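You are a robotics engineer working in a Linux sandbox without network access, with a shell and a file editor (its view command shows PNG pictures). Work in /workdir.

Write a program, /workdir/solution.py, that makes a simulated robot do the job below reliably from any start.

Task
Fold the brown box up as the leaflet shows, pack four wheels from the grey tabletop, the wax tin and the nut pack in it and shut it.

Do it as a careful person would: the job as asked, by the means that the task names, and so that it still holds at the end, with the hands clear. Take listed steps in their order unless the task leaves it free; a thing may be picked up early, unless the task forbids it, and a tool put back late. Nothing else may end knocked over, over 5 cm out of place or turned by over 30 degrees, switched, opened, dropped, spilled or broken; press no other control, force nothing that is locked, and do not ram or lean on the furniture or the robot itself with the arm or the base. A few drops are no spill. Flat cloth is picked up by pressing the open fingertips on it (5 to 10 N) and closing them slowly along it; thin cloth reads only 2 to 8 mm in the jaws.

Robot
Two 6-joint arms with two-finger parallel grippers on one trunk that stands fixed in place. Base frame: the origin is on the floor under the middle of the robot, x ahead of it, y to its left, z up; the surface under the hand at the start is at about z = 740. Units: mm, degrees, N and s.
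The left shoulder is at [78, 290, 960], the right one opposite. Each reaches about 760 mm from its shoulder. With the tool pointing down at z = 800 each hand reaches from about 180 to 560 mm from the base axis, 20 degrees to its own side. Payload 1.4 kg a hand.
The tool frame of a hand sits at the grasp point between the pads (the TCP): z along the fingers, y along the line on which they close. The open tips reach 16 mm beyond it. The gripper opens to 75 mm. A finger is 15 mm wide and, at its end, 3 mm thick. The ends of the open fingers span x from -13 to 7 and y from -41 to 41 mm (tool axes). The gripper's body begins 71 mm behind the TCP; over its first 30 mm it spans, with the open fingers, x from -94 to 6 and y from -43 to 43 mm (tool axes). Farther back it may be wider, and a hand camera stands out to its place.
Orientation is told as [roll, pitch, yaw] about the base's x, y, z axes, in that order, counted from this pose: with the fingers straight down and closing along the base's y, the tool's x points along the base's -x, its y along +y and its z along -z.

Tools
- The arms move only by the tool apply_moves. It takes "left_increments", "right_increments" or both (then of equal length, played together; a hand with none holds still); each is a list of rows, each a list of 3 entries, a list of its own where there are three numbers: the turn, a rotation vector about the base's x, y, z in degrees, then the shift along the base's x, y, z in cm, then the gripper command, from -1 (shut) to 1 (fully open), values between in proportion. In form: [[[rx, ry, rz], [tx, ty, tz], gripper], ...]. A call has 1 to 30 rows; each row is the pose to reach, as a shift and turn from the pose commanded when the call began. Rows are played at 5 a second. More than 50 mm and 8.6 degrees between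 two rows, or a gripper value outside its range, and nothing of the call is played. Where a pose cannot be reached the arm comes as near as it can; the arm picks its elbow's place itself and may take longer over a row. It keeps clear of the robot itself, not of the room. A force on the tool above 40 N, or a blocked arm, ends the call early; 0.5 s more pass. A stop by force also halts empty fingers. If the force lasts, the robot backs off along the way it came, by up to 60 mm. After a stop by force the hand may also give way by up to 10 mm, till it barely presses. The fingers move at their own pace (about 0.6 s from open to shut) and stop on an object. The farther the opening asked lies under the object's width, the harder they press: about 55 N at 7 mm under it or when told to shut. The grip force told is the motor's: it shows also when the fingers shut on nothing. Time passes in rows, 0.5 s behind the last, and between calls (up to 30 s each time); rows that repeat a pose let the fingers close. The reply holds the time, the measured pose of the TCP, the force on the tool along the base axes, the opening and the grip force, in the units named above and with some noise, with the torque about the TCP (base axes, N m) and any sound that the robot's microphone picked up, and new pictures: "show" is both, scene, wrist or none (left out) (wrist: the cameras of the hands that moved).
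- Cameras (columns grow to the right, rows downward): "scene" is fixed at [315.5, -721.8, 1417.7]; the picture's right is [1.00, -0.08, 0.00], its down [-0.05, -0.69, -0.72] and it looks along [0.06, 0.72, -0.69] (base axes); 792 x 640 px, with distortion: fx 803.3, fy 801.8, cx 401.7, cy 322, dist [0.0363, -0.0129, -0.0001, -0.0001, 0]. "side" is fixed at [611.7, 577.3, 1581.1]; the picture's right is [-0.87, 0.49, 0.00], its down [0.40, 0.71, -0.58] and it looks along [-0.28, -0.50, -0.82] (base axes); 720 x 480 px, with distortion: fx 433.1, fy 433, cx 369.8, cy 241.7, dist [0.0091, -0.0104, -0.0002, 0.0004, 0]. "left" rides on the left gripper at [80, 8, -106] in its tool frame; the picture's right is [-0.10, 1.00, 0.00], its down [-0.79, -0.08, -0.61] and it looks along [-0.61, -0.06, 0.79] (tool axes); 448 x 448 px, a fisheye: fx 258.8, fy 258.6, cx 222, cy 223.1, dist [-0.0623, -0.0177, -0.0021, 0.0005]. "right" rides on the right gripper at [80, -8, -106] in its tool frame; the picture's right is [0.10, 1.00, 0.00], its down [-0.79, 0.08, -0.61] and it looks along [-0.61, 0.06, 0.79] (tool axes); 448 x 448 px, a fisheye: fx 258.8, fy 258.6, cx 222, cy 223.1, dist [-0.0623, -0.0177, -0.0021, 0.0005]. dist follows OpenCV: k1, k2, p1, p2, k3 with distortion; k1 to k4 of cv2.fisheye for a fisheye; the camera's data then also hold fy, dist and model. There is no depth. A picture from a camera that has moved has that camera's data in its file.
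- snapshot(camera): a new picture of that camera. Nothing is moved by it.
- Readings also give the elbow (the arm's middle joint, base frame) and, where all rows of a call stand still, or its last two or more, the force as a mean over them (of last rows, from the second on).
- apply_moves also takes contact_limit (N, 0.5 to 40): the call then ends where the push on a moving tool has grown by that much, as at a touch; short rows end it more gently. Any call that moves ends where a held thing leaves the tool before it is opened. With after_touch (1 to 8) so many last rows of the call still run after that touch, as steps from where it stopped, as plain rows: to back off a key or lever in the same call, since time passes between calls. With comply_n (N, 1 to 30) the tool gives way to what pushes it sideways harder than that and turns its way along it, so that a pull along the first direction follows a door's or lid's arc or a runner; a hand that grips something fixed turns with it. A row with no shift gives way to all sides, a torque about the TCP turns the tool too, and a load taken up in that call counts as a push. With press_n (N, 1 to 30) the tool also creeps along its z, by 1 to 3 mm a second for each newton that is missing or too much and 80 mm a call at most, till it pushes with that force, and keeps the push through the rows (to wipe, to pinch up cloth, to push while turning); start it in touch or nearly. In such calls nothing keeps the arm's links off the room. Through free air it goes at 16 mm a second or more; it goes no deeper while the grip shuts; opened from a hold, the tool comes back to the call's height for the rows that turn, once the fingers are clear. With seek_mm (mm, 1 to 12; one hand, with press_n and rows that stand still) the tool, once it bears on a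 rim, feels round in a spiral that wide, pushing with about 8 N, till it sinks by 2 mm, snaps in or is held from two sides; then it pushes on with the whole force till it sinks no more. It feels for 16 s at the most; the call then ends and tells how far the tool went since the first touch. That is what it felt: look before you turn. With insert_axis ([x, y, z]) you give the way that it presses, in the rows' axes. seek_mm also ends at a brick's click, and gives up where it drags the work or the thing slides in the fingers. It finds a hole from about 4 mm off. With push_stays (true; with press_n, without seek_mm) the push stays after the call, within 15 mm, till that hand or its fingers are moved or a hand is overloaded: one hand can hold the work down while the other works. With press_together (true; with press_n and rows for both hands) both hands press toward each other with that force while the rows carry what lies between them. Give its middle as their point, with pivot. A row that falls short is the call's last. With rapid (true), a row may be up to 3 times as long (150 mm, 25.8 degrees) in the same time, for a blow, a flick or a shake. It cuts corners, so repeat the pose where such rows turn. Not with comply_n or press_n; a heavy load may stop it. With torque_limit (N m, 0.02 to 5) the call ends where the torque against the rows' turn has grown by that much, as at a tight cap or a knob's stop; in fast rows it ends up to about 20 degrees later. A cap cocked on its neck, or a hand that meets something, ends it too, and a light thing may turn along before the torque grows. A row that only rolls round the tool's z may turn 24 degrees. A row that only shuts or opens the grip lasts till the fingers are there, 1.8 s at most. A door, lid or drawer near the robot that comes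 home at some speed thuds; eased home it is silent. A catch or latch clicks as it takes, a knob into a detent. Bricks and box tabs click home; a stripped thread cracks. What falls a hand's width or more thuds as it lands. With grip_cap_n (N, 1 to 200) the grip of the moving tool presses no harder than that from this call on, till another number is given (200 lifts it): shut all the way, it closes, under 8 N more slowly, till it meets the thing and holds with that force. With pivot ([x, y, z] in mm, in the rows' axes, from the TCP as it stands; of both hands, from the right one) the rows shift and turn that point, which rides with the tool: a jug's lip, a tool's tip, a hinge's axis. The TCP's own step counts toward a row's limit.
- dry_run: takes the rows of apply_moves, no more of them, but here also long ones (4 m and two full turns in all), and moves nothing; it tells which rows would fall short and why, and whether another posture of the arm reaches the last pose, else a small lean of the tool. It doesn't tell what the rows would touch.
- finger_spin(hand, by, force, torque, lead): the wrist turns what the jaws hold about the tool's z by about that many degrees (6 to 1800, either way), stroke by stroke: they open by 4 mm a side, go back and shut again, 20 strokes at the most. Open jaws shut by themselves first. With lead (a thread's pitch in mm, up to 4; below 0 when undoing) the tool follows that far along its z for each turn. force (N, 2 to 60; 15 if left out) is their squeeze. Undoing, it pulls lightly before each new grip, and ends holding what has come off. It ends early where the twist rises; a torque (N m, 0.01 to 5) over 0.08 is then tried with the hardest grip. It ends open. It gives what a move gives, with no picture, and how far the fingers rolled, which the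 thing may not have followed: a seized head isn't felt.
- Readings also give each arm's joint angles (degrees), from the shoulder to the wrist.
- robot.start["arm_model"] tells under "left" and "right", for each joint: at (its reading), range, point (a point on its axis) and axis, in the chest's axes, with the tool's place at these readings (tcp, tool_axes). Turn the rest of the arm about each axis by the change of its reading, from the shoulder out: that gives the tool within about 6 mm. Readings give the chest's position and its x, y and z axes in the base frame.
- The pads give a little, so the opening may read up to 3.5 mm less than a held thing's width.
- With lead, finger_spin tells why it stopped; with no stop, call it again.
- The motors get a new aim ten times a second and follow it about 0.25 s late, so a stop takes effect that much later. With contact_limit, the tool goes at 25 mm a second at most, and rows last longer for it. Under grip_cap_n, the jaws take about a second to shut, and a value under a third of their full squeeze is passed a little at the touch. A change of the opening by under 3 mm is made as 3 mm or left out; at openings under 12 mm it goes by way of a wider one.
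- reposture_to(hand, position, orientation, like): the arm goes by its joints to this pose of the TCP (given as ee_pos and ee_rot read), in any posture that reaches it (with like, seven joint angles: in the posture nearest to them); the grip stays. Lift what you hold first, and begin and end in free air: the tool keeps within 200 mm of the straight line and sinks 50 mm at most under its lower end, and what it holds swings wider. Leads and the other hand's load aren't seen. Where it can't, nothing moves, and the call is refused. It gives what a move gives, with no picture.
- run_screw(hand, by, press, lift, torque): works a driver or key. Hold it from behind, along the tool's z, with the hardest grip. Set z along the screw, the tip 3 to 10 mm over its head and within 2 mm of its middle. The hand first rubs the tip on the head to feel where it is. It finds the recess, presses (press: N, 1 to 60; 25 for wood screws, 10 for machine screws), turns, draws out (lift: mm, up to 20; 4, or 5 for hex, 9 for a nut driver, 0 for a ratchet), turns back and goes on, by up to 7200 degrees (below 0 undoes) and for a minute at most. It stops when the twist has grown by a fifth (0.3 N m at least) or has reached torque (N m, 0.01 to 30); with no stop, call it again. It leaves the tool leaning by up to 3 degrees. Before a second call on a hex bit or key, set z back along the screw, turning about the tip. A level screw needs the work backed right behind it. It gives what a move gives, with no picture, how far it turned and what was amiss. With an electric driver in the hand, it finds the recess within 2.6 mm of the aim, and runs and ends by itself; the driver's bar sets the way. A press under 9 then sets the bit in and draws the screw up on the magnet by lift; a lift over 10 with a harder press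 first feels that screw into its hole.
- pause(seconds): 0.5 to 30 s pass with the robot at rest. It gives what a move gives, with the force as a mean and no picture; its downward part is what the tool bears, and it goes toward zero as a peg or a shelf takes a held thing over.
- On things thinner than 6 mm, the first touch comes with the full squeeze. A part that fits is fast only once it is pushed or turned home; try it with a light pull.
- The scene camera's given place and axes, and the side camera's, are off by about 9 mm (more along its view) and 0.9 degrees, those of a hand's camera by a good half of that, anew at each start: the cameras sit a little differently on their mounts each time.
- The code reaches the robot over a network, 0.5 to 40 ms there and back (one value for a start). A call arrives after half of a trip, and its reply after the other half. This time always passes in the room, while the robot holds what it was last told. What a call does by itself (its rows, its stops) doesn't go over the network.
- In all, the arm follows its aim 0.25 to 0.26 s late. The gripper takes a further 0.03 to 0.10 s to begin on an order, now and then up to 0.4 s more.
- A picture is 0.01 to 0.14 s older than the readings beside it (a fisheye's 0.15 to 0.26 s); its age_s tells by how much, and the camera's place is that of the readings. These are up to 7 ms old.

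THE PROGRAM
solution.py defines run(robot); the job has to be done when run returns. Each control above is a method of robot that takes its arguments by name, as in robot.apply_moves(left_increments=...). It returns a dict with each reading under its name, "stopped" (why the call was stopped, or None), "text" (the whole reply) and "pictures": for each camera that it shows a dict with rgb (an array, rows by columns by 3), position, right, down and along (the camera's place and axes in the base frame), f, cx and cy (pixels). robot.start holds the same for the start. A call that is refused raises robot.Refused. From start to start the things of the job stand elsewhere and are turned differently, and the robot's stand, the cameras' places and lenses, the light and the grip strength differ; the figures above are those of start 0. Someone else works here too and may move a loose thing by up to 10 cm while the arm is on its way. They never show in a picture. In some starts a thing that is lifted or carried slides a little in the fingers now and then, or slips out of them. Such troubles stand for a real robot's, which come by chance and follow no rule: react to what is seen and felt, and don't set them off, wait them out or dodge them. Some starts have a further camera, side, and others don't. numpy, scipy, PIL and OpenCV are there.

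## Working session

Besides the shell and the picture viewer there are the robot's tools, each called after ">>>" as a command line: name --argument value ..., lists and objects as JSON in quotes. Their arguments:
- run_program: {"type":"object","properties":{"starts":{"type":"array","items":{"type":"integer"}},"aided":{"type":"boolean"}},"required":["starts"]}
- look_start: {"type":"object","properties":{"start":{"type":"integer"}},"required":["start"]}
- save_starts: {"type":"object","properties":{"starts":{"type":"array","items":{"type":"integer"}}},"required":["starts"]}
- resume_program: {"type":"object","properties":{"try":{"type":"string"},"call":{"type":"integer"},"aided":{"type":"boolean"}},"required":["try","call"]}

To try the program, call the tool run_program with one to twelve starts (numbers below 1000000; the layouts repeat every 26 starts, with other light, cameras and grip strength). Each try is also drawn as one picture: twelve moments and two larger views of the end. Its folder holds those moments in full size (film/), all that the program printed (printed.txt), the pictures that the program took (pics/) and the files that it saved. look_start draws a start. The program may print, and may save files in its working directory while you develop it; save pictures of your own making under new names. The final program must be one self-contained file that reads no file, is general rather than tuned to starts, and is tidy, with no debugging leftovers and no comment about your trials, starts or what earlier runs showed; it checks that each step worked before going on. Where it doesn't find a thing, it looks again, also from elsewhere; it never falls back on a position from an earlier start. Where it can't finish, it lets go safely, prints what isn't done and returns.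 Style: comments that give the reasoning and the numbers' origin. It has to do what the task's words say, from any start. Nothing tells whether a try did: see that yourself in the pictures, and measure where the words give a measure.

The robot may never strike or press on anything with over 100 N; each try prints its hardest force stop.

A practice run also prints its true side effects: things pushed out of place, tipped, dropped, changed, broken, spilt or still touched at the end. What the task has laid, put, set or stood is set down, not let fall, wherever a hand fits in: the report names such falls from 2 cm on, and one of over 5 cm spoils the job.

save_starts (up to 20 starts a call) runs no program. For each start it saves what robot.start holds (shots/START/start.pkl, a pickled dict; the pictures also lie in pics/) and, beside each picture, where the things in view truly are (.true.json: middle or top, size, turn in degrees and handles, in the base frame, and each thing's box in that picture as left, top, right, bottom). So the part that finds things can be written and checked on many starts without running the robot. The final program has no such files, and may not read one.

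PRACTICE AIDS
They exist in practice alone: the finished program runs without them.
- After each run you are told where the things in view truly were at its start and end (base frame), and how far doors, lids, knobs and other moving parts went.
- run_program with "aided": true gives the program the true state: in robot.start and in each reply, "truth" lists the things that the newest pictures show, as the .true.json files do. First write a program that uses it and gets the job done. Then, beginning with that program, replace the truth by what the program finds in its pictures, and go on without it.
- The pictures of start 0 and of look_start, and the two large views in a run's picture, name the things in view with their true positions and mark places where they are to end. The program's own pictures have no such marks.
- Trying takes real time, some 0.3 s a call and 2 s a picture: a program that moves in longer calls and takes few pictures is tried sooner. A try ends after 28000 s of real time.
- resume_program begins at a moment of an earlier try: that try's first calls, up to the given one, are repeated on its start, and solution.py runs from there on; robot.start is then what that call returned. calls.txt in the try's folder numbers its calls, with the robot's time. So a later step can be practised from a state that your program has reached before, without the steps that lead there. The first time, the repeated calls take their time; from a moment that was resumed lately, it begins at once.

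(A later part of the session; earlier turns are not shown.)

```bash
cd /workdir; mkdir -p dev; cat > dev/lst.py <<'E'
import json,pickle,glob,os
for s in range(26):
    T={}
    items=[]
    for f in sorted(glob.glob(f'shots/{s}/pics/*.true.json')):
        for t in json.load(open(f))['things']:
            key=(t['name'],tuple(t.get('centre',t.get('top'))))
            if key not in T: T[key]=t
    st=pickle.load(open(f'shots/{s}/start.pkl','rb'))
    print('==',s,list(st['pictures'].keys()),st['left_ee_pos'],st['right_ee_pos'],st['chest position'], st['pictures']['scene']['position'], st['pictures']['scene']['rgb'].shape)
    for k,t in T.items():
        if 'moves' in t: continue
        print('    ',t['name'],k[1],t.get('size'),t.get('yaw'))
    print('    ',[k[0].replace('brown box ','') for k,t in T.items() if 'moves' in t])
E
python3 dev/lst.py
```

```text
== 0 ['scene', 'right', 'left', 'side'] [301.2, 142.4, 1009.5] [323.8, -76.3, 952.8] [-0.1, -0.0, 960.1] [ 315.5 -721.8 1417.7] (640, 792, 3)
     brown box (312.0, -48.0, 741.0) [223.0, 163.0, 3.0] -90.0
     wheel (309.0, 181.0, 754.0) [57.0, 57.0, 27.0] -95.0
     brown box inside (314.0, -48.0, 743.0) [196.0, 126.0] -90.0
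     wheel (390.0, 189.0, 754.0) [57.0, 57.0, 27.0] -74.0
     wheel (267.0, 294.0, 754.0) [57.0, 57.0, 27.0] -56.0
     wheel (378.0, 307.0, 754.0) [57.0, 57.0, 27.0] -37.0
     wax tin (334.0, -263.0, 753.0) [45.0, 45.0, 26.0] 174.0
     nut pack (447.0, -338.0, 751.0) [52.0, 36.0, 22.0] -146.0
     ['back wall', 'right side', 'front wall', 'right back ear', 'wall top', 'right front ear', 'left side', 'inner wall']
== 1 ['scene', 'right', 'left', 'side'] [308.8, 124.4, 1000.5] [258.4, -91.0, 1004.7] [0.0, 0.0, 960.0] [ 741.9 -358.4 1656.1] (640, 792, 3)
     brown box (322.0, -38.0, 741.0) [223.0, 163.0, 3.0] -81.0
     wheel (465.0, 195.0, 754.0) [57.0, 57.0, 27.0] -56.0
     brown box inside (324.0, -38.0, 743.0) [196.0, 126.0] -81.0
     wheel (386.0, 333.0, 754.0) [57.0, 57.0, 27.0] -80.0
     wheel (477.0, 322.0, 754.0) [57.0, 57.0, 27.0] -33.0
     wheel (313.0, 191.0, 754.0) [57.0, 57.0, 27.0] -80.0
     wax tin (403.0, -371.0, 753.0) [45.0, 45.0, 26.0] -153.0
     nut pack (600.0, -276.0, 751.0) [52.0, 36.0, 22.0] -4.0
     ['left side', 'front wall', 'wall top', 'left back ear', 'right front ear', 'inner wall', 'left front ear', 'right side']
== 2 ['scene', 'right', 'left', 'side'] [311.0, 122.7, 952.4] [306.9, -123.8, 952.3] [-0.0, -0.0, 960.0] [    5.8 -1307.8  1957.8] (640, 792, 3)
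     brown box (391.0, -73.0, 741.0) [223.0, 163.0, 3.0] -100.0
     wheel (236.0, 221.0, 754.0) [57.0, 57.0, 27.0] -43.0
     brown box inside (393.0, -74.0, 743.0) [196.0, 126.0] -100.0
     wheel (469.0, 265.0, 754.0) [57.0, 57.0, 27.0] -3.0
     wheel (338.0, 185.0, 754.0) [57.0, 57.0, 27.0] -84.0
     wheel (209.0, 109.0, 754.0) [57.0, 57.0, 27.0] -122.0
     wax tin (295.0, -365.0, 753.0) [45.0, 45.0, 26.0] -146.0
     nut pack (498.0, -422.0, 751.0) [52.0, 36.0, 22.0] -37.0
     ['left front ear', 'front wall', 'wall top', 'right front ear', 'inner wall', 'right side', 'left side', 'back wall']
== 3 ['scene', 'right', 'left', 'side'] [305.9, 135.5, 1002.3] [305.3, -132.5, 1003.8] [0.0, -0.1, 959.9] [ -35.   805.3 1439.8] (640, 792, 3)
     brown box (352.0, -44.0, 741.0) [223.0, 163.0, 3.0] -104.0
     wheel (429.0, 179.0, 754.0) [57.0, 57.0, 27.0] -75.0
     brown box inside (354.0, -44.0, 743.0) [196.0, 126.0] -104.0
     wheel (318.0, 186.0, 754.0) [57.0, 57.0, 27.0] -103.0
     wheel (257.0, 307.0, 754.0) [57.0, 57.0, 27.0] -54.0
     wheel (392.0, 328.0, 754.0) [57.0, 57.0, 27.0] -75.0
     wax tin (230.0, -290.0, 753.0) [45.0, 45.0, 26.0] -179.0
     nut pack (401.0, -328.0, 751.0) [52.0, 36.0, 22.0] 100.0
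     ['left front ear', 'right side', 'right front ear', 'left side', 'front wall', 'right back ear', 'wall top', 'back wall']
== 4 ['scene', 'right', 'left', 'side'] [305.9, 132.6, 1007.3] [313.4, -113.8, 952.6] [0.0, -0.1, 959.9] [   61.2 -1446.4  1733. ] (640, 792, 3)
     brown box (436.0, -60.0, 741.0) [223.0, 163.0, 3.0] -76.0
     wheel (264.0, 158.0, 754.0) [57.0, 57.0, 27.0] -111.0
     brown box inside (437.0, -60.0, 743.0) [196.0, 126.0] -76.0
     wheel (383.0, 159.0, 754.0) [57.0, 57.0, 27.0] -51.0
     wheel (486.0, 315.0, 754.0) [57.0, 57.0, 27.0] -31.0
     wheel (308.0, 252.0, 754.0) [57.0, 57.0, 27.0] -68.0
     wax tin (424.0, -329.0, 753.0) [45.0, 45.0, 26.0] 126.0
     nut pack (291.0, -322.0, 751.0) [52.0, 36.0, 22.0] -81.0
     ['wall top', 'front wall', 'inner wall', 'right front ear', 'left front ear', 'right side', 'left side', 'back wall']
== 5 ['scene', 'right', 'left', 'side'] [313.0, 242.4, 1028.3] [293.8, -412.2, 950.0] [-0.1, -0.1, 959.9] [ -80.5 1031.2 1677.7] (640, 792, 3)
     brown box (439.0, 23.0, 741.0) [223.0, 163.0, 3.0] -98.0
     wheel (470.0, 291.0, 754.0) [57.0, 57.0, 27.0] -54.0
     brown box inside (440.0, 23.0, 743.0) [196.0, 126.0] -98.0
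     wheel (518.0, 416.0, 754.0) [57.0, 57.0, 27.0] -27.0
     wheel (345.0, 385.0, 754.0) [57.0, 57.0, 27.0] -78.0
     wheel (353.0, 274.0, 754.0) [57.0, 57.0, 27.0] -63.0
     wax tin (409.0, -253.0, 753.0) [45.0, 45.0, 26.0] 144.0
     nut pack (629.0, -227.0, 751.0) [52.0, 36.0, 22.0] -140.0
     ['left front ear', 'left side', 'inner wall', 'wall top', 'front wall', 'right front ear', 'right side', 'left back ear']
== 6 ['scene', 'right', 'left', 'side'] [378.6, 213.3, 952.3] [329.4, -519.3, 953.1] [0.0, -0.1, 960.1] [  717.  -1096.5  2217.1] (640, 792, 3)
     brown box (414.0, -73.0, 741.0) [223.0, 163.0, 3.0] -78.0
     wheel (281.0, 165.0, 754.0) [57.0, 57.0, 27.0] -95.0
     brown box inside (416.0, -73.0, 743.0) [196.0, 126.0] -78.0
     wheel (358.0, 221.0, 754.0) [57.0, 57.0, 27.0] -88.0
     wheel (486.0, 187.0, 754.0) [57.0, 57.0, 27.0] -25.0
     wheel (472.0, 327.0, 754.0) [57.0, 57.0, 27.0] -76.0
     wax tin (450.0, -332.0, 753.0) [45.0, 45.0, 26.0] 125.0
     nut pack (586.0, -312.0, 751.0) [52.0, 36.0, 22.0] -24.0
     leaflet (707.0, 354.0, 873.0) [420.0, 193.0, 265.0] -76.0
     ['left side', 'left back ear', 'left front ear', 'left lid wing', 'right front ear', 'back wall', 'front wall']
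== 7 ['scene', 'right', 'left', 'side'] [243.8, 484.1, 979.3] [322.3, -83.2, 952.8] [0.1, -0.1, 959.9] [ 680.7  829.7 1406.8] (640, 792, 3)
     brown box (331.0, -49.0, 741.0) [223.0, 163.0, 3.0] -105.0
     wheel (423.0, 292.0, 754.0) [57.0, 57.0, 27.0] -34.0
     brown box inside (332.0, -49.0, 743.0) [196.0, 126.0] -105.0
     wheel (298.0, 186.0, 754.0) [57.0, 57.0, 27.0] -107.0
     wheel (329.0, 297.0, 754.0) [57.0, 57.0, 27.0] -101.0
     wheel (419.0, 194.0, 754.0) [57.0, 57.0, 27.0] -74.0
     wax tin (299.0, -267.0, 753.0) [45.0, 45.0, 26.0] 91.0
     nut pack (389.0, -294.0, 751.0) [52.0, 36.0, 22.0] 12.0
     ['right side', 'back wall', 'front wall', 'wall top', 'right back ear', 'right front ear', 'inner wall', 'left side']
== 8 ['scene', 'right', 'left', 'side'] [338.2, 204.6, 977.7] [315.2, -107.2, 987.7] [-0.1, 0.1, 959.9] [-269.6 1100.8 2089.4] (640, 792, 3)
     brown box (381.0, 33.0, 741.0) [223.0, 163.0, 3.0] -114.0
     wheel (518.0, 223.0, 754.0) [57.0, 57.0, 27.0] -62.0
     brown box inside (383.0, 33.0, 743.0) [196.0, 126.0] -114.0
     wheel (291.0, 335.0, 754.0) [57.0, 57.0, 27.0] -34.0
     wheel (410.0, 240.0, 754.0) [57.0, 57.0, 27.0] -90.0
     wheel (474.0, 331.0, 754.0) [57.0, 57.0, 27.0] -21.0
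     wax tin (410.0, -370.0, 753.0) [45.0, 45.0, 26.0] -66.0
     nut pack (346.0, -250.0, 751.0) [52.0, 36.0, 22.0] -172.0
     ['left front ear', 'right side', 'left side', 'right front ear', 'right back ear', 'front wall', 'wall top', 'inner wall']
== 9 ['scene', 'right', 'left', 'side'] [323.0, 91.0, 952.1] [324.7, -224.7, 978.5] [-0.1, 0.1, 960.2] [  40.   704.3 1467.7] (640, 792, 3)
     brown box (359.0, -108.0, 741.0) [223.0, 163.0, 3.0] -114.0
     wheel (587.0, 22.0, 754.0) [57.0, 57.0, 27.0] -83.0
     brown box inside (361.0, -109.0, 743.0) [196.0, 126.0] -114.0
     wheel (390.0, 258.0, 754.0) [57.0, 57.0, 27.0] -83.0
     wheel (395.0, 110.0, 754.0) [57.0, 57.0, 27.0] -98.0
     wheel (506.0, 192.0, 754.0) [57.0, 57.0, 27.0] -45.0
     wax tin (314.0, -350.0, 753.0) [45.0, 45.0, 26.0] 40.0
     nut pack (491.0, -391.0, 751.0) [52.0, 36.0, 22.0] 65.0
     ['left front ear', 'right side', 'left side', 'right back ear', 'right front ear', 'front wall', 'wall top', 'inner wall']
== 10 ['scene', 'right', 'left', 'side'] [314.7, 116.5, 986.6] [287.7, -168.7, 1021.7] [0.2, 0.1, 960.0] [ 262.9 -817.9 1453.9] (640, 792, 3)
     brown box (379.0, -74.0, 741.0) [223.0, 163.0, 3.0] -103.0
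     wheel (237.0, 154.0, 754.0) [57.0, 57.0, 27.0] -100.0
     brown box inside (380.0, -74.0, 743.0) [196.0, 126.0] -103.0
     wheel (377.0, 264.0, 754.0) [57.0, 57.0, 27.0] -28.0
     wheel (276.0, 275.0, 754.0) [57.0, 57.0, 27.0] -59.0
     wheel (415.0, 145.0, 754.0) [57.0, 57.0, 27.0] -56.0
     wax tin (539.0, -361.0, 753.0) [45.0, 45.0, 26.0] -146.0
     nut pack (277.0, -376.0, 751.0) [52.0, 36.0, 22.0] 104.0
     ['left front ear', 'left side', 'right front ear', 'right side', 'front wall', 'wall top', 'inner wall', 'left back ear']
== 11 ['scene', 'right', 'left', 'side'] [275.2, 576.0, 954.4] [322.7, -87.9, 953.2] [0.1, -0.1, 960.0] [ 170.9 -894.  1631.2] (640, 792, 3)
     brown box (392.0, 13.0, 741.0) [223.0, 163.0, 3.0] -87.0
     wheel (404.0, 256.0, 754.0) [57.0, 57.0, 27.0] -85.0
     brown box inside (394.0, 13.0, 743.0) [196.0, 126.0] -87.0
     wheel (487.0, 393.0, 754.0) [57.0, 57.0, 27.0] -7.0
     wheel (361.0, 405.0, 754.0) [57.0, 57.0, 27.0] -107.0
     wheel (532.0, 248.0, 754.0) [57.0, 57.0, 27.0] -68.0
     wax tin (378.0, -293.0, 753.0) [45.0, 45.0, 26.0] -62.0
     nut pack (493.0, -237.0, 751.0) [52.0, 36.0, 22.0] -32.0
     ['right front ear', 'right side', 'front wall', 'wall top', 'inner wall', 'right back ear', 'back wall', 'left front ear']
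== 12 ['scene', 'right', 'left', 'side'] [272.3, 32.5, 953.0] [331.6, -264.0, 952.3] [0.1, -0.1, 960.1] [ 699.1  376.2 1608.5] (640, 792, 3)
     brown box (305.0, -173.0, 741.0) [223.0, 163.0, 3.0] -94.0
     wheel (253.0, 171.0, 754.0) [57.0, 57.0, 27.0] -43.0
     brown box inside (307.0, -173.0, 743.0) [196.0, 126.0] -94.0
     wheel (440.0, 60.0, 754.0) [57.0, 57.0, 27.0] -57.0
     wheel (399.0, 193.0, 754.0) [57.0, 57.0, 27.0] -60.0
     wheel (306.0, 40.0, 754.0) [57.0, 57.0, 27.0] -100.0
     wax tin (379.0, -391.0, 753.0) [45.0, 45.0, 26.0] -101.0
     nut pack (486.0, -402.0, 751.0) [52.0, 36.0, 22.0] -73.0
     ['right side', 'left side', 'right back ear', 'left front ear', 'back wall', 'right front ear', 'left back ear', 'front wall']
== 13 ['scene', 'right', 'left', 'side'] [354.8, 176.9, 951.8] [359.8, -158.5, 954.5] [-0.2, -0.0, 960.2] [  327.1 -1126.5  1535.4] (640, 792, 3)
     brown box (401.0, -60.0, 741.0) [223.0, 163.0, 3.0] -107.0
     wheel (578.0, 245.0, 754.0) [57.0, 57.0, 27.0] -51.0
     brown box inside (403.0, -61.0, 743.0) [196.0, 126.0] -107.0
     wheel (479.0, 235.0, 754.0) [57.0, 57.0, 27.0] -101.0
     wheel (563.0, 141.0, 754.0) [57.0, 57.0, 27.0] -56.0
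     wheel (463.0, 153.0, 754.0) [57.0, 57.0, 27.0] -89.0
     wax tin (531.0, -391.0, 753.0) [45.0, 45.0, 26.0] -110.0
     nut pack (640.0, -337.0, 751.0) [52.0, 36.0, 22.0] 19.0
     ['right side', 'left front ear', 'right front ear', 'right back ear', 'left side', 'front wall', 'wall top', 'back wall']
== 14 ['scene', 'right', 'left', 'side'] [357.5, 160.8, 953.1] [258.5, -84.3, 1010.8] [-0.0, 0.0, 960.0] [-342.9 1193.4 2005.4] (640, 792, 3)
     brown box (385.0, -47.0, 741.0) [223.0, 163.0, 3.0] -87.0
     wheel (429.0, 190.0, 754.0) [57.0, 57.0, 27.0] -25.0
     brown box inside (387.0, -47.0, 743.0) [196.0, 126.0] -87.0
     wheel (419.0, 325.0, 754.0) [57.0, 57.0, 27.0] -67.0
     wheel (323.0, 283.0, 754.0) [57.0, 57.0, 27.0] -86.0
     wheel (254.0, 176.0, 754.0) [57.0, 57.0, 27.0] -104.0
     wax tin (265.0, -263.0, 753.0) [45.0, 45.0, 26.0] -103.0
     nut pack (306.0, -368.0, 751.0) [52.0, 36.0, 22.0] -23.0
     ['left side', 'left front ear', 'left back ear', 'wall top', 'front wall', 'inner wall', 'right front ear', 'back wall']
== 15 ['scene', 'right', 'left', 'side'] [307.8, 125.3, 995.5] [319.4, -91.4, 952.4] [-0.1, -0.1, 960.1] [   8.5  780.5 1347.8] (640, 792, 3)
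     brown box (314.0, -47.0, 741.0) [223.0, 163.0, 3.0] -78.0
     wheel (492.0, 292.0, 754.0) [57.0, 57.0, 27.0] -46.0
     brown box inside (316.0, -46.0, 743.0) [196.0, 126.0] -78.0
     wheel (388.0, 302.0, 754.0) [57.0, 57.0, 27.0] -71.0
     wheel (317.0, 185.0, 754.0) [57.0, 57.0, 27.0] -72.0
     wheel (465.0, 195.0, 754.0) [57.0, 57.0, 27.0] -56.0
     wax tin (373.0, -273.0, 753.0) [45.0, 45.0, 26.0] 117.0
     nut pack (593.0, -316.0, 751.0) [52.0, 36.0, 22.0] -70.0
     ['right side', 'front wall', 'back wall', 'wall top', 'right front ear', 'right back ear', 'left side', 'inner wall']
== 16 ['scene', 'right', 'left', 'side'] [356.1, 168.5, 952.4] [320.1, -90.8, 952.3] [-0.1, -0.1, 959.8] [  101.3 -1197.9  2002.8] (640, 792, 3)
     brown box (301.0, -27.0, 741.0) [223.0, 163.0, 3.0] -106.0
     wheel (355.0, 201.0, 754.0) [57.0, 57.0, 27.0] -101.0
     brown box inside (303.0, -27.0, 743.0) [196.0, 126.0] -106.0
     wheel (463.0, 333.0, 754.0) [57.0, 57.0, 27.0] -37.0
     wheel (458.0, 186.0, 754.0) [57.0, 57.0, 27.0] -50.0
     wheel (347.0, 301.0, 754.0) [57.0, 57.0, 27.0] -54.0
     wax tin (410.0, -340.0, 753.0) [45.0, 45.0, 26.0] -79.0
     nut pack (493.0, -322.0, 751.0) [52.0, 36.0, 22.0] -51.0
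     ['left side', 'right side', 'back wall', 'right back ear', 'left front ear', 'left back ear', 'front wall', 'right front ear']
== 17 ['scene', 'right', 'left', 'side'] [346.7, 191.1, 952.4] [306.8, -131.5, 952.5] [-0.1, -0.1, 959.9] [ 170.9  797.6 1467.9] (640, 792, 3)
     brown box (313.0, -52.0, 741.0) [223.0, 163.0, 3.0] -94.0
     wheel (466.0, 158.0, 754.0) [57.0, 57.0, 27.0] -65.0
     brown box inside (314.0, -52.0, 743.0) [196.0, 126.0] -94.0
     wheel (347.0, 165.0, 754.0) [57.0, 57.0, 27.0] -89.0
     wheel (471.0, 325.0, 754.0) [57.0, 57.0, 27.0] -57.0
     wheel (368.0, 261.0, 754.0) [57.0, 57.0, 27.0] -99.0
     wax tin (321.0, -308.0, 753.0) [45.0, 45.0, 26.0] 71.0
     nut pack (429.0, -270.0, 751.0) [52.0, 36.0, 22.0] 140.0
     ['right side', 'left side', 'right front ear', 'right back ear', 'front wall', 'back wall', 'left back ear', 'wall top']
== 18 ['scene', 'right', 'left', 'side'] [288.5, 564.0, 952.8] [316.8, -108.2, 987.9] [0.1, 0.1, 960.1] [ 739.   606.7 1618.2] (640, 792, 3)
     brown box (318.0, -8.0, 741.0) [223.0, 163.0, 3.0] -89.0
     wheel (461.0, 366.0, 754.0) [57.0, 57.0, 27.0] -66.0
     brown box inside (320.0, -8.0, 743.0) [196.0, 126.0] -89.0
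     wheel (317.0, 309.0, 754.0) [57.0, 57.0, 27.0] -54.0
     wheel (265.0, 203.0, 754.0) [57.0, 57.0, 27.0] -77.0
     wheel (468.0, 241.0, 754.0) [57.0, 57.0, 27.0] -55.0
     wax tin (308.0, -276.0, 753.0) [45.0, 45.0, 26.0] 166.0
     nut pack (397.0, -317.0, 751.0) [52.0, 36.0, 22.0] 1.0
     ['right side', 'right front ear', 'right back ear', 'front wall', 'back wall', 'wall top', 'inner wall', 'right lid wing']
== 19 ['scene', 'right', 'left', 'side'] [324.3, 279.5, 1014.4] [269.3, -48.9, 984.2] [0.1, -0.1, 960.0] [   26.4 -1304.   1747. ] (640, 792, 3)
     brown box (355.0, 39.0, 741.0) [223.0, 163.0, 3.0] -84.0
     wheel (410.0, 240.0, 754.0) [57.0, 57.0, 27.0] -90.0
     brown box inside (357.0, 40.0, 743.0) [196.0, 126.0] -84.0
     wheel (515.0, 245.0, 754.0) [57.0, 57.0, 27.0] -56.0
     wheel (451.0, 399.0, 754.0) [57.0, 57.0, 27.0] -44.0
     wheel (323.0, 308.0, 754.0) [57.0, 57.0, 27.0] -81.0
     wax tin (368.0, -288.0, 753.0) [45.0, 45.0, 26.0] 16.0
     nut pack (428.0, -179.0, 751.0) [52.0, 36.0, 22.0] 158.0
     ['right front ear', 'front wall', 'wall top', 'right side', 'inner wall', 'left side', 'left front ear', 'left back ear']
== 20 ['scene', 'right', 'left', 'side'] [251.4, 475.9, 969.8] [318.0, -99.5, 973.5] [0.1, 0.1, 960.3] [ 775.  -612.2 1418.2] (640, 792, 3)
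     brown box (399.0, -23.0, 741.0) [223.0, 163.0, 3.0] -107.0
     wheel (542.0, 283.0, 754.0) [57.0, 57.0, 27.0] -27.0
     brown box inside (401.0, -23.0, 743.0) [196.0, 126.0] -107.0
     wheel (550.0, 170.0, 754.0) [57.0, 57.0, 27.0] -78.0
     wheel (374.0, 299.0, 754.0) [57.0, 57.0, 27.0] -40.0
     wheel (442.0, 192.0, 754.0) [57.0, 57.0, 27.0] -123.0
     wax tin (620.0, -297.0, 753.0) [45.0, 45.0, 26.0] -27.0
     nut pack (481.0, -293.0, 751.0) [52.0, 36.0, 22.0] 40.0
     ['right side', 'right front ear', 'front wall', 'wall top', 'inner wall', 'right back ear', 'back wall', 'left side']
== 21 ['scene', 'right', 'left', 'side'] [319.8, 227.3, 980.0] [311.1, -121.5, 952.4] [-0.1, 0.0, 960.0] [-145.8  763.2 1382. ] (640, 792, 3)
     brown box (349.0, -30.0, 741.0) [223.0, 163.0, 3.0] -107.0
     wheel (311.0, 316.0, 754.0) [57.0, 57.0, 27.0] -52.0
     brown box inside (351.0, -31.0, 743.0) [196.0, 126.0] -107.0
     wheel (325.0, 192.0, 754.0) [57.0, 57.0, 27.0] -105.0
     wheel (415.0, 195.0, 754.0) [57.0, 57.0, 27.0] -56.0
     wheel (410.0, 334.0, 754.0) [57.0, 57.0, 27.0] -71.0
     wax tin (259.0, -272.0, 753.0) [45.0, 45.0, 26.0] -85.0
     nut pack (457.0, -285.0, 751.0) [52.0, 36.0, 22.0] -147.0
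     ['right side', 'right front ear', 'right back ear', 'front wall', 'left front ear', 'back wall', 'wall top', 'inner wall']
== 22 ['scene', 'right', 'left', 'side'] [358.1, 476.5, 952.7] [290.5, -164.8, 1020.8] [0.1, -0.0, 960.2] [   12.8 -1318.9  1936.4] (640, 792, 3)
     brown box (453.0, -149.0, 741.0) [223.0, 163.0, 3.0] -103.0
     wheel (530.0, 73.0, 754.0) [57.0, 57.0, 27.0] -78.0
     brown box inside (455.0, -150.0, 743.0) [196.0, 126.0] -103.0
     wheel (442.0, 207.0, 754.0) [57.0, 57.0, 27.0] -79.0
     wheel (530.0, 217.0, 754.0) [57.0, 57.0, 27.0] -47.0
     wheel (358.0, 82.0, 754.0) [57.0, 57.0, 27.0] -89.0
     wax tin (348.0, -372.0, 753.0) [45.0, 45.0, 26.0] -42.0
     nut pack (426.0, -410.0, 751.0) [52.0, 36.0, 22.0] 62.0
     ['inner wall', 'wall top', 'front wall', 'right front ear', 'right side', 'left front ear', 'left side', 'back wall']
== 23 ['scene', 'right', 'left', 'side'] [296.0, 559.5, 954.7] [281.0, -434.2, 975.3] [-0.1, 0.1, 960.0] [ 717.1 -878.1 1793.1] (640, 792, 3)
     brown box (374.0, 26.0, 741.0) [223.0, 163.0, 3.0] -122.0
     wheel (519.0, 330.0, 754.0) [57.0, 57.0, 27.0] -25.0
     brown box inside (375.0, 25.0, 743.0) [196.0, 126.0] -122.0
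     wheel (426.0, 321.0, 754.0) [57.0, 57.0, 27.0] -97.0
     wheel (491.0, 233.0, 754.0) [57.0, 57.0, 27.0] -74.0
     wheel (410.0, 240.0, 754.0) [57.0, 57.0, 27.0] -90.0
     wax tin (595.0, -299.0, 753.0) [45.0, 45.0, 26.0] -30.0
     nut pack (446.0, -372.0, 751.0) [52.0, 36.0, 22.0] 153.0
     ['right back ear', 'right lid wing', 'right side', 'left front ear']
== 24 ['scene', 'right', 'left', 'side'] [244.7, 482.7, 1011.7] [266.4, -59.4, 1000.7] [-0.2, -0.1, 959.9] [ 640.3 -634.3 1449.5] (640, 792, 3)
     brown box (340.0, -43.0, 742.0) [223.0, 163.0, 3.0] -83.0
     wheel (318.0, 181.0, 754.0) [57.0, 57.0, 27.0] -80.0
     brown box inside (341.0, -42.0, 743.0) [196.0, 126.0] -83.0
     wheel (361.0, 320.0, 754.0) [57.0, 57.0, 27.0] -74.0
     wheel (463.0, 341.0, 754.0) [57.0, 57.0, 27.0] -44.0
     wheel (414.0, 187.0, 754.0) [57.0, 57.0, 27.0] -52.0
     wax tin (570.0, -275.0, 753.0) [45.0, 45.0, 26.0] -9.0
     nut pack (399.0, -339.0, 751.0) [52.0, 36.0, 22.0] -177.0
     ['front wall', 'wall top', 'inner wall', 'right front ear', 'right side', 'left front ear', 'left side', 'back wall']
== 25 ['scene', 'right', 'left', 'side'] [315.1, 107.8, 952.7] [236.1, -491.1, 999.3] [0.1, 0.1, 959.9] [ 697.8 -709.6 1449.7] (640, 792, 3)
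     brown box (392.0, -140.0, 741.0) [223.0, 163.0, 3.0] -90.0
     wheel (332.0, 116.0, 754.0) [57.0, 57.0, 27.0] -75.0
     brown box inside (393.0, -140.0, 743.0) [196.0, 126.0] -90.0
     wheel (424.0, 177.0, 754.0) [57.0, 57.0, 27.0] -56.0
     wheel (230.0, 88.0, 754.0) [57.0, 57.0, 27.0] -93.0
     wheel (304.0, 223.0, 754.0) [57.0, 57.0, 27.0] -103.0
     wax tin (337.0, -345.0, 753.0) [45.0, 45.0, 26.0] 96.0
     nut pack (583.0, -344.0, 751.0) [52.0, 36.0, 22.0] -43.0
     ['left front ear', 'left side', 'left back ear', 'front wall', 'wall top', 'right front ear', 'inner wall', 'right side']
```

```bash
cd /workdir; python3 -c "
import pickle,numpy as np
from PIL import Image
for part,rng in enumerate([range(0,9),range(9,18),range(18,26)]):
    W=Image.new('RGB',(3*660,3*533))
    for i,s in enumerate(rng):
        st=pickle.load(open(f'shots/{s}/start.pkl','rb'))
        W.paste(Image.fromarray(st['pictures']['scene']['rgb']).resize((660,533)),(i%3*660,i//3*533))
    W.save(f'dev/sheet{part}.png')
"
```

```text
(no output)
```

View /workdir/dev/sheet0.png

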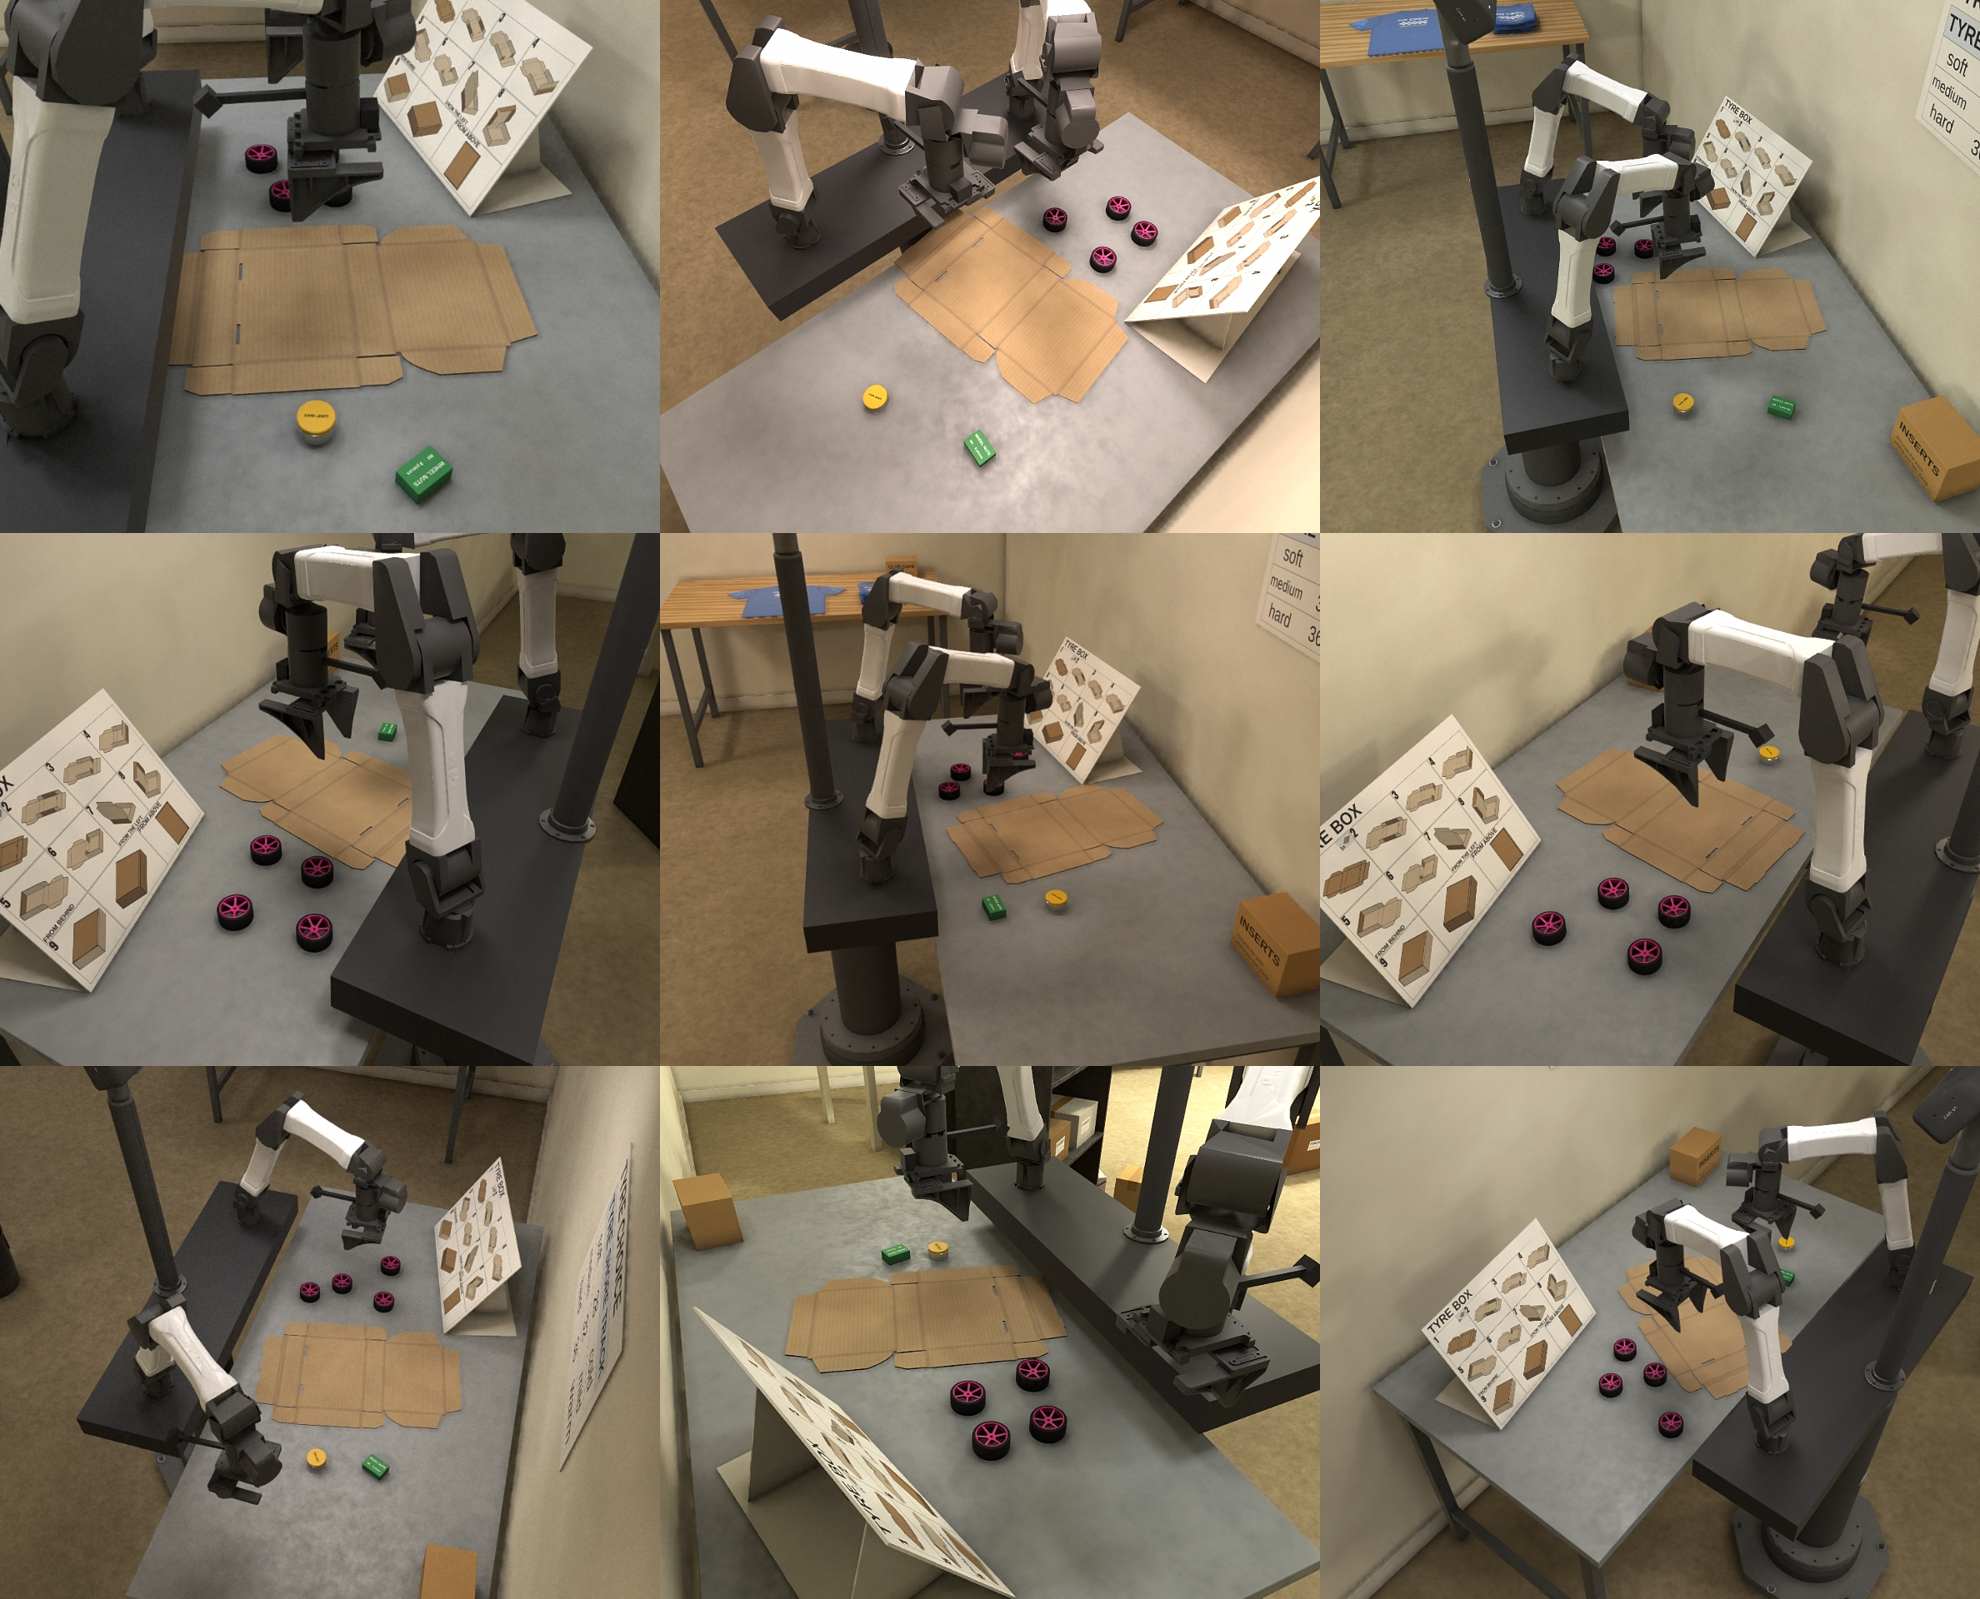

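View /workdir/dev/sheet1.png

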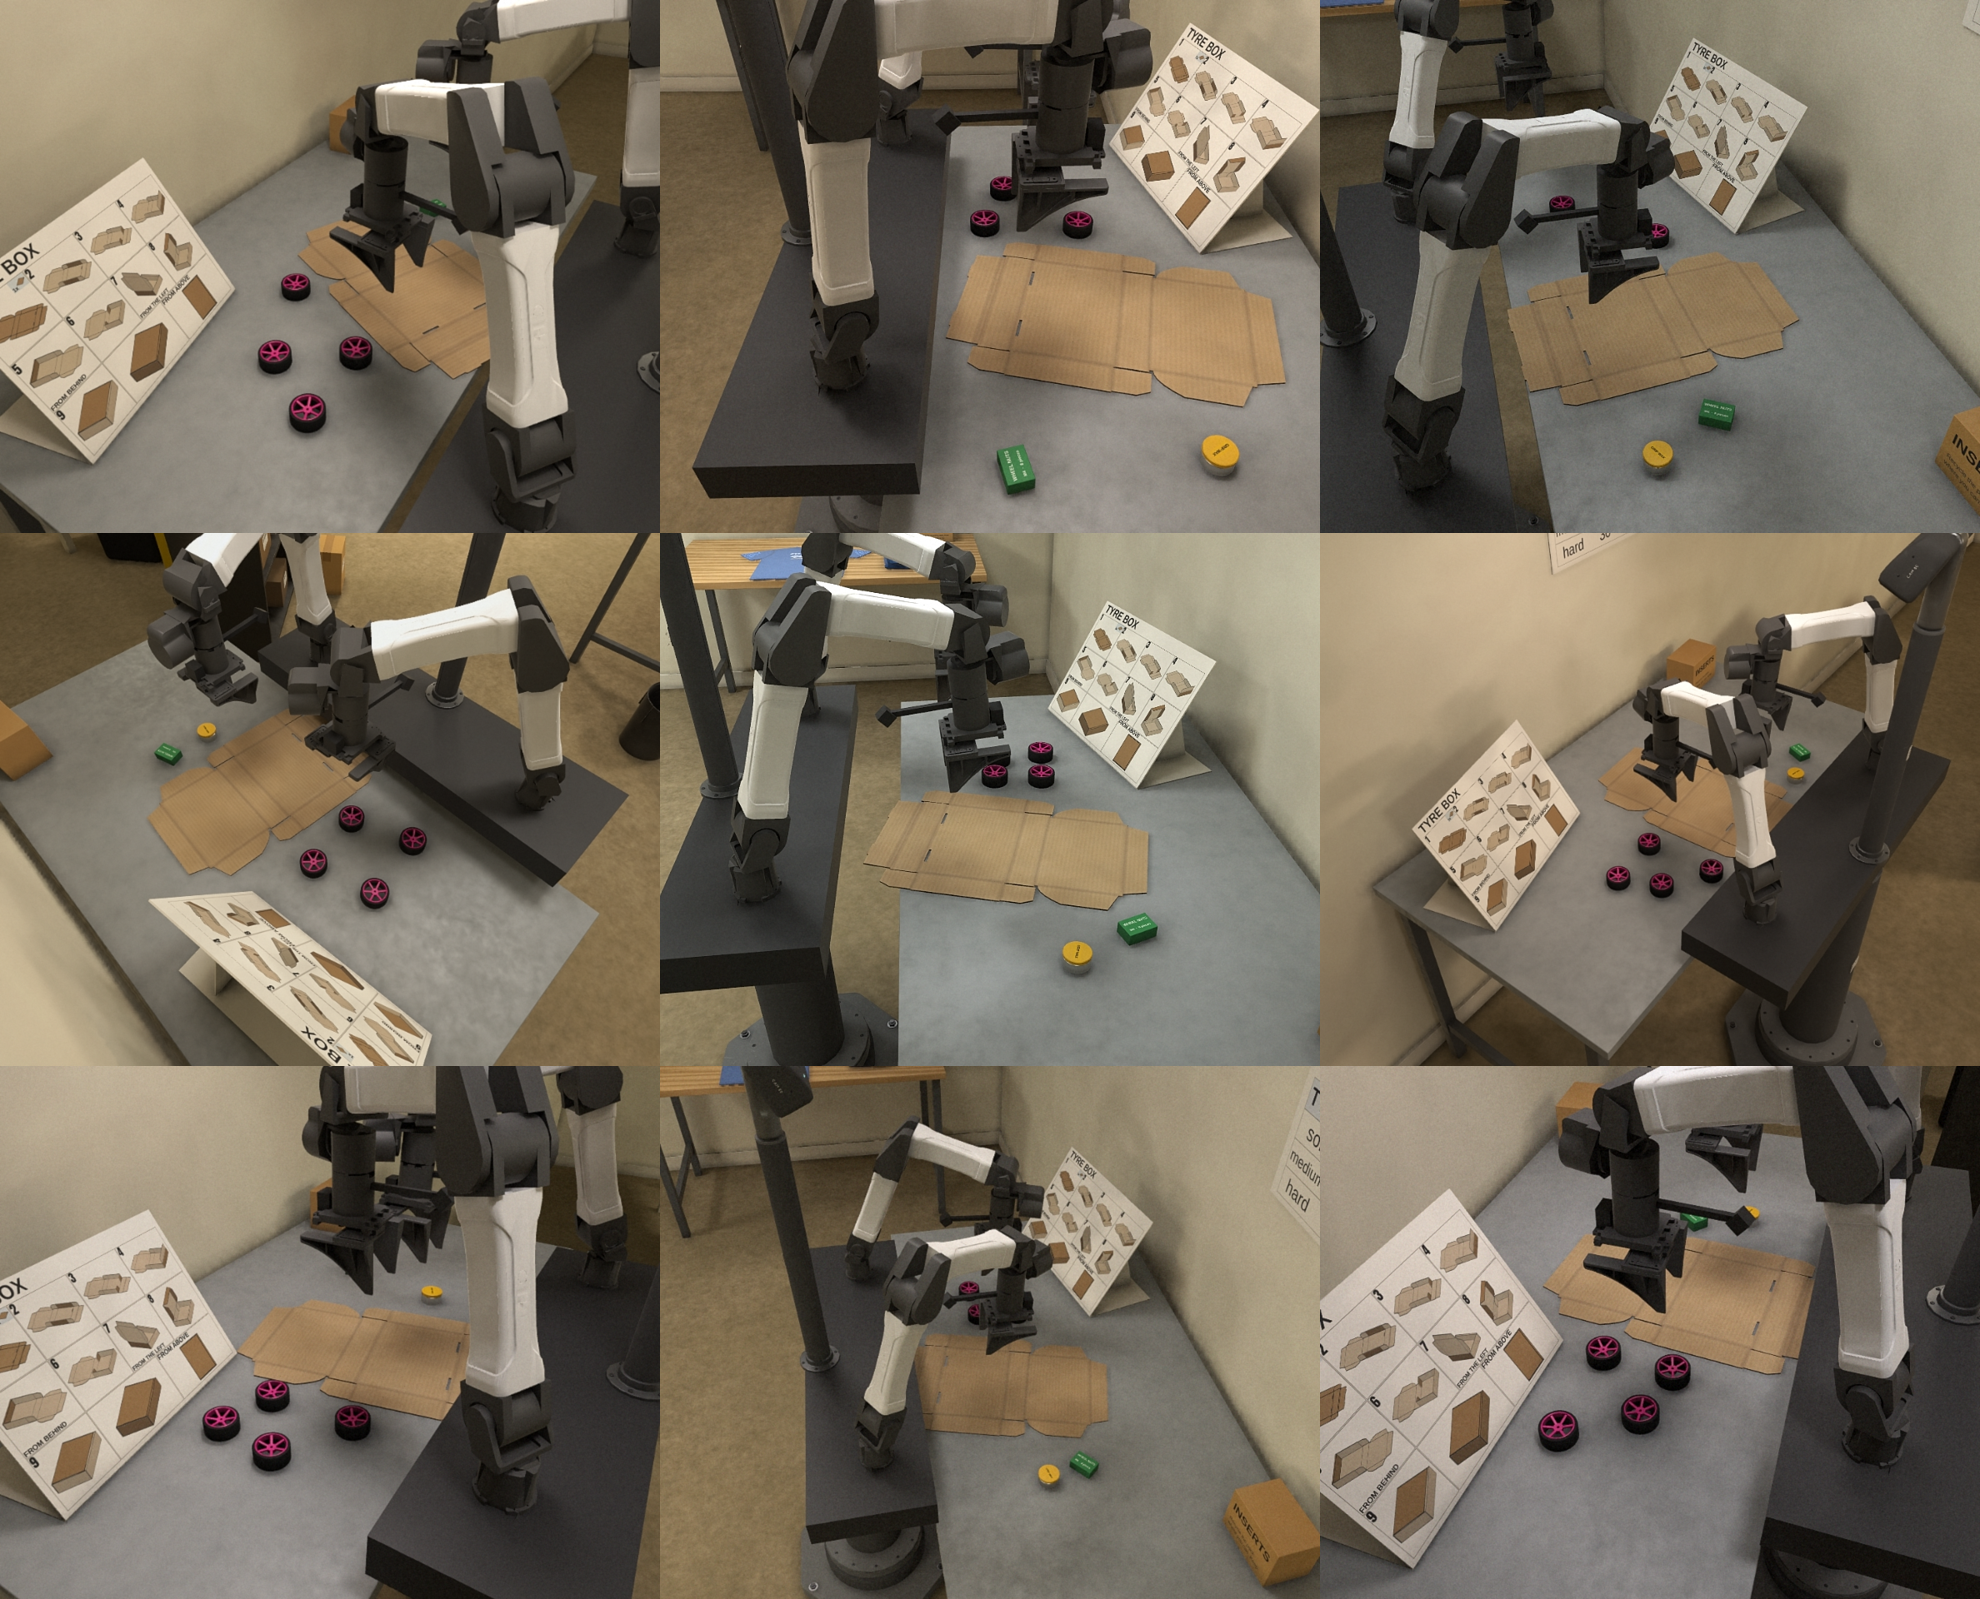

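```bash
cd /workdir; python3 -c "
import pickle,numpy as np
from PIL import Image
W=Image.new('RGB',(3*640,3*427))
for i,s in enumerate([1,2,3,4,5,6,7,8,9]):
    st=pickle.load(open(f'shots/{s}/start.pkl','rb'))
    W.paste(Image.fromarray(st['pictures']['side']['rgb']).resize((640,427)),(i%3*640,i//3*427))
W.save(f'dev/side0.png')
st=pickle.load(open(f'shots/3/start.pkl','rb'))
Image.fromarray(st['pictures']['scene']['rgb']).crop((0,170,280,570)).resize((1120,1600),Image.LANCZOS).save('dev/l3.png')
"
```

```text
(no output)
```

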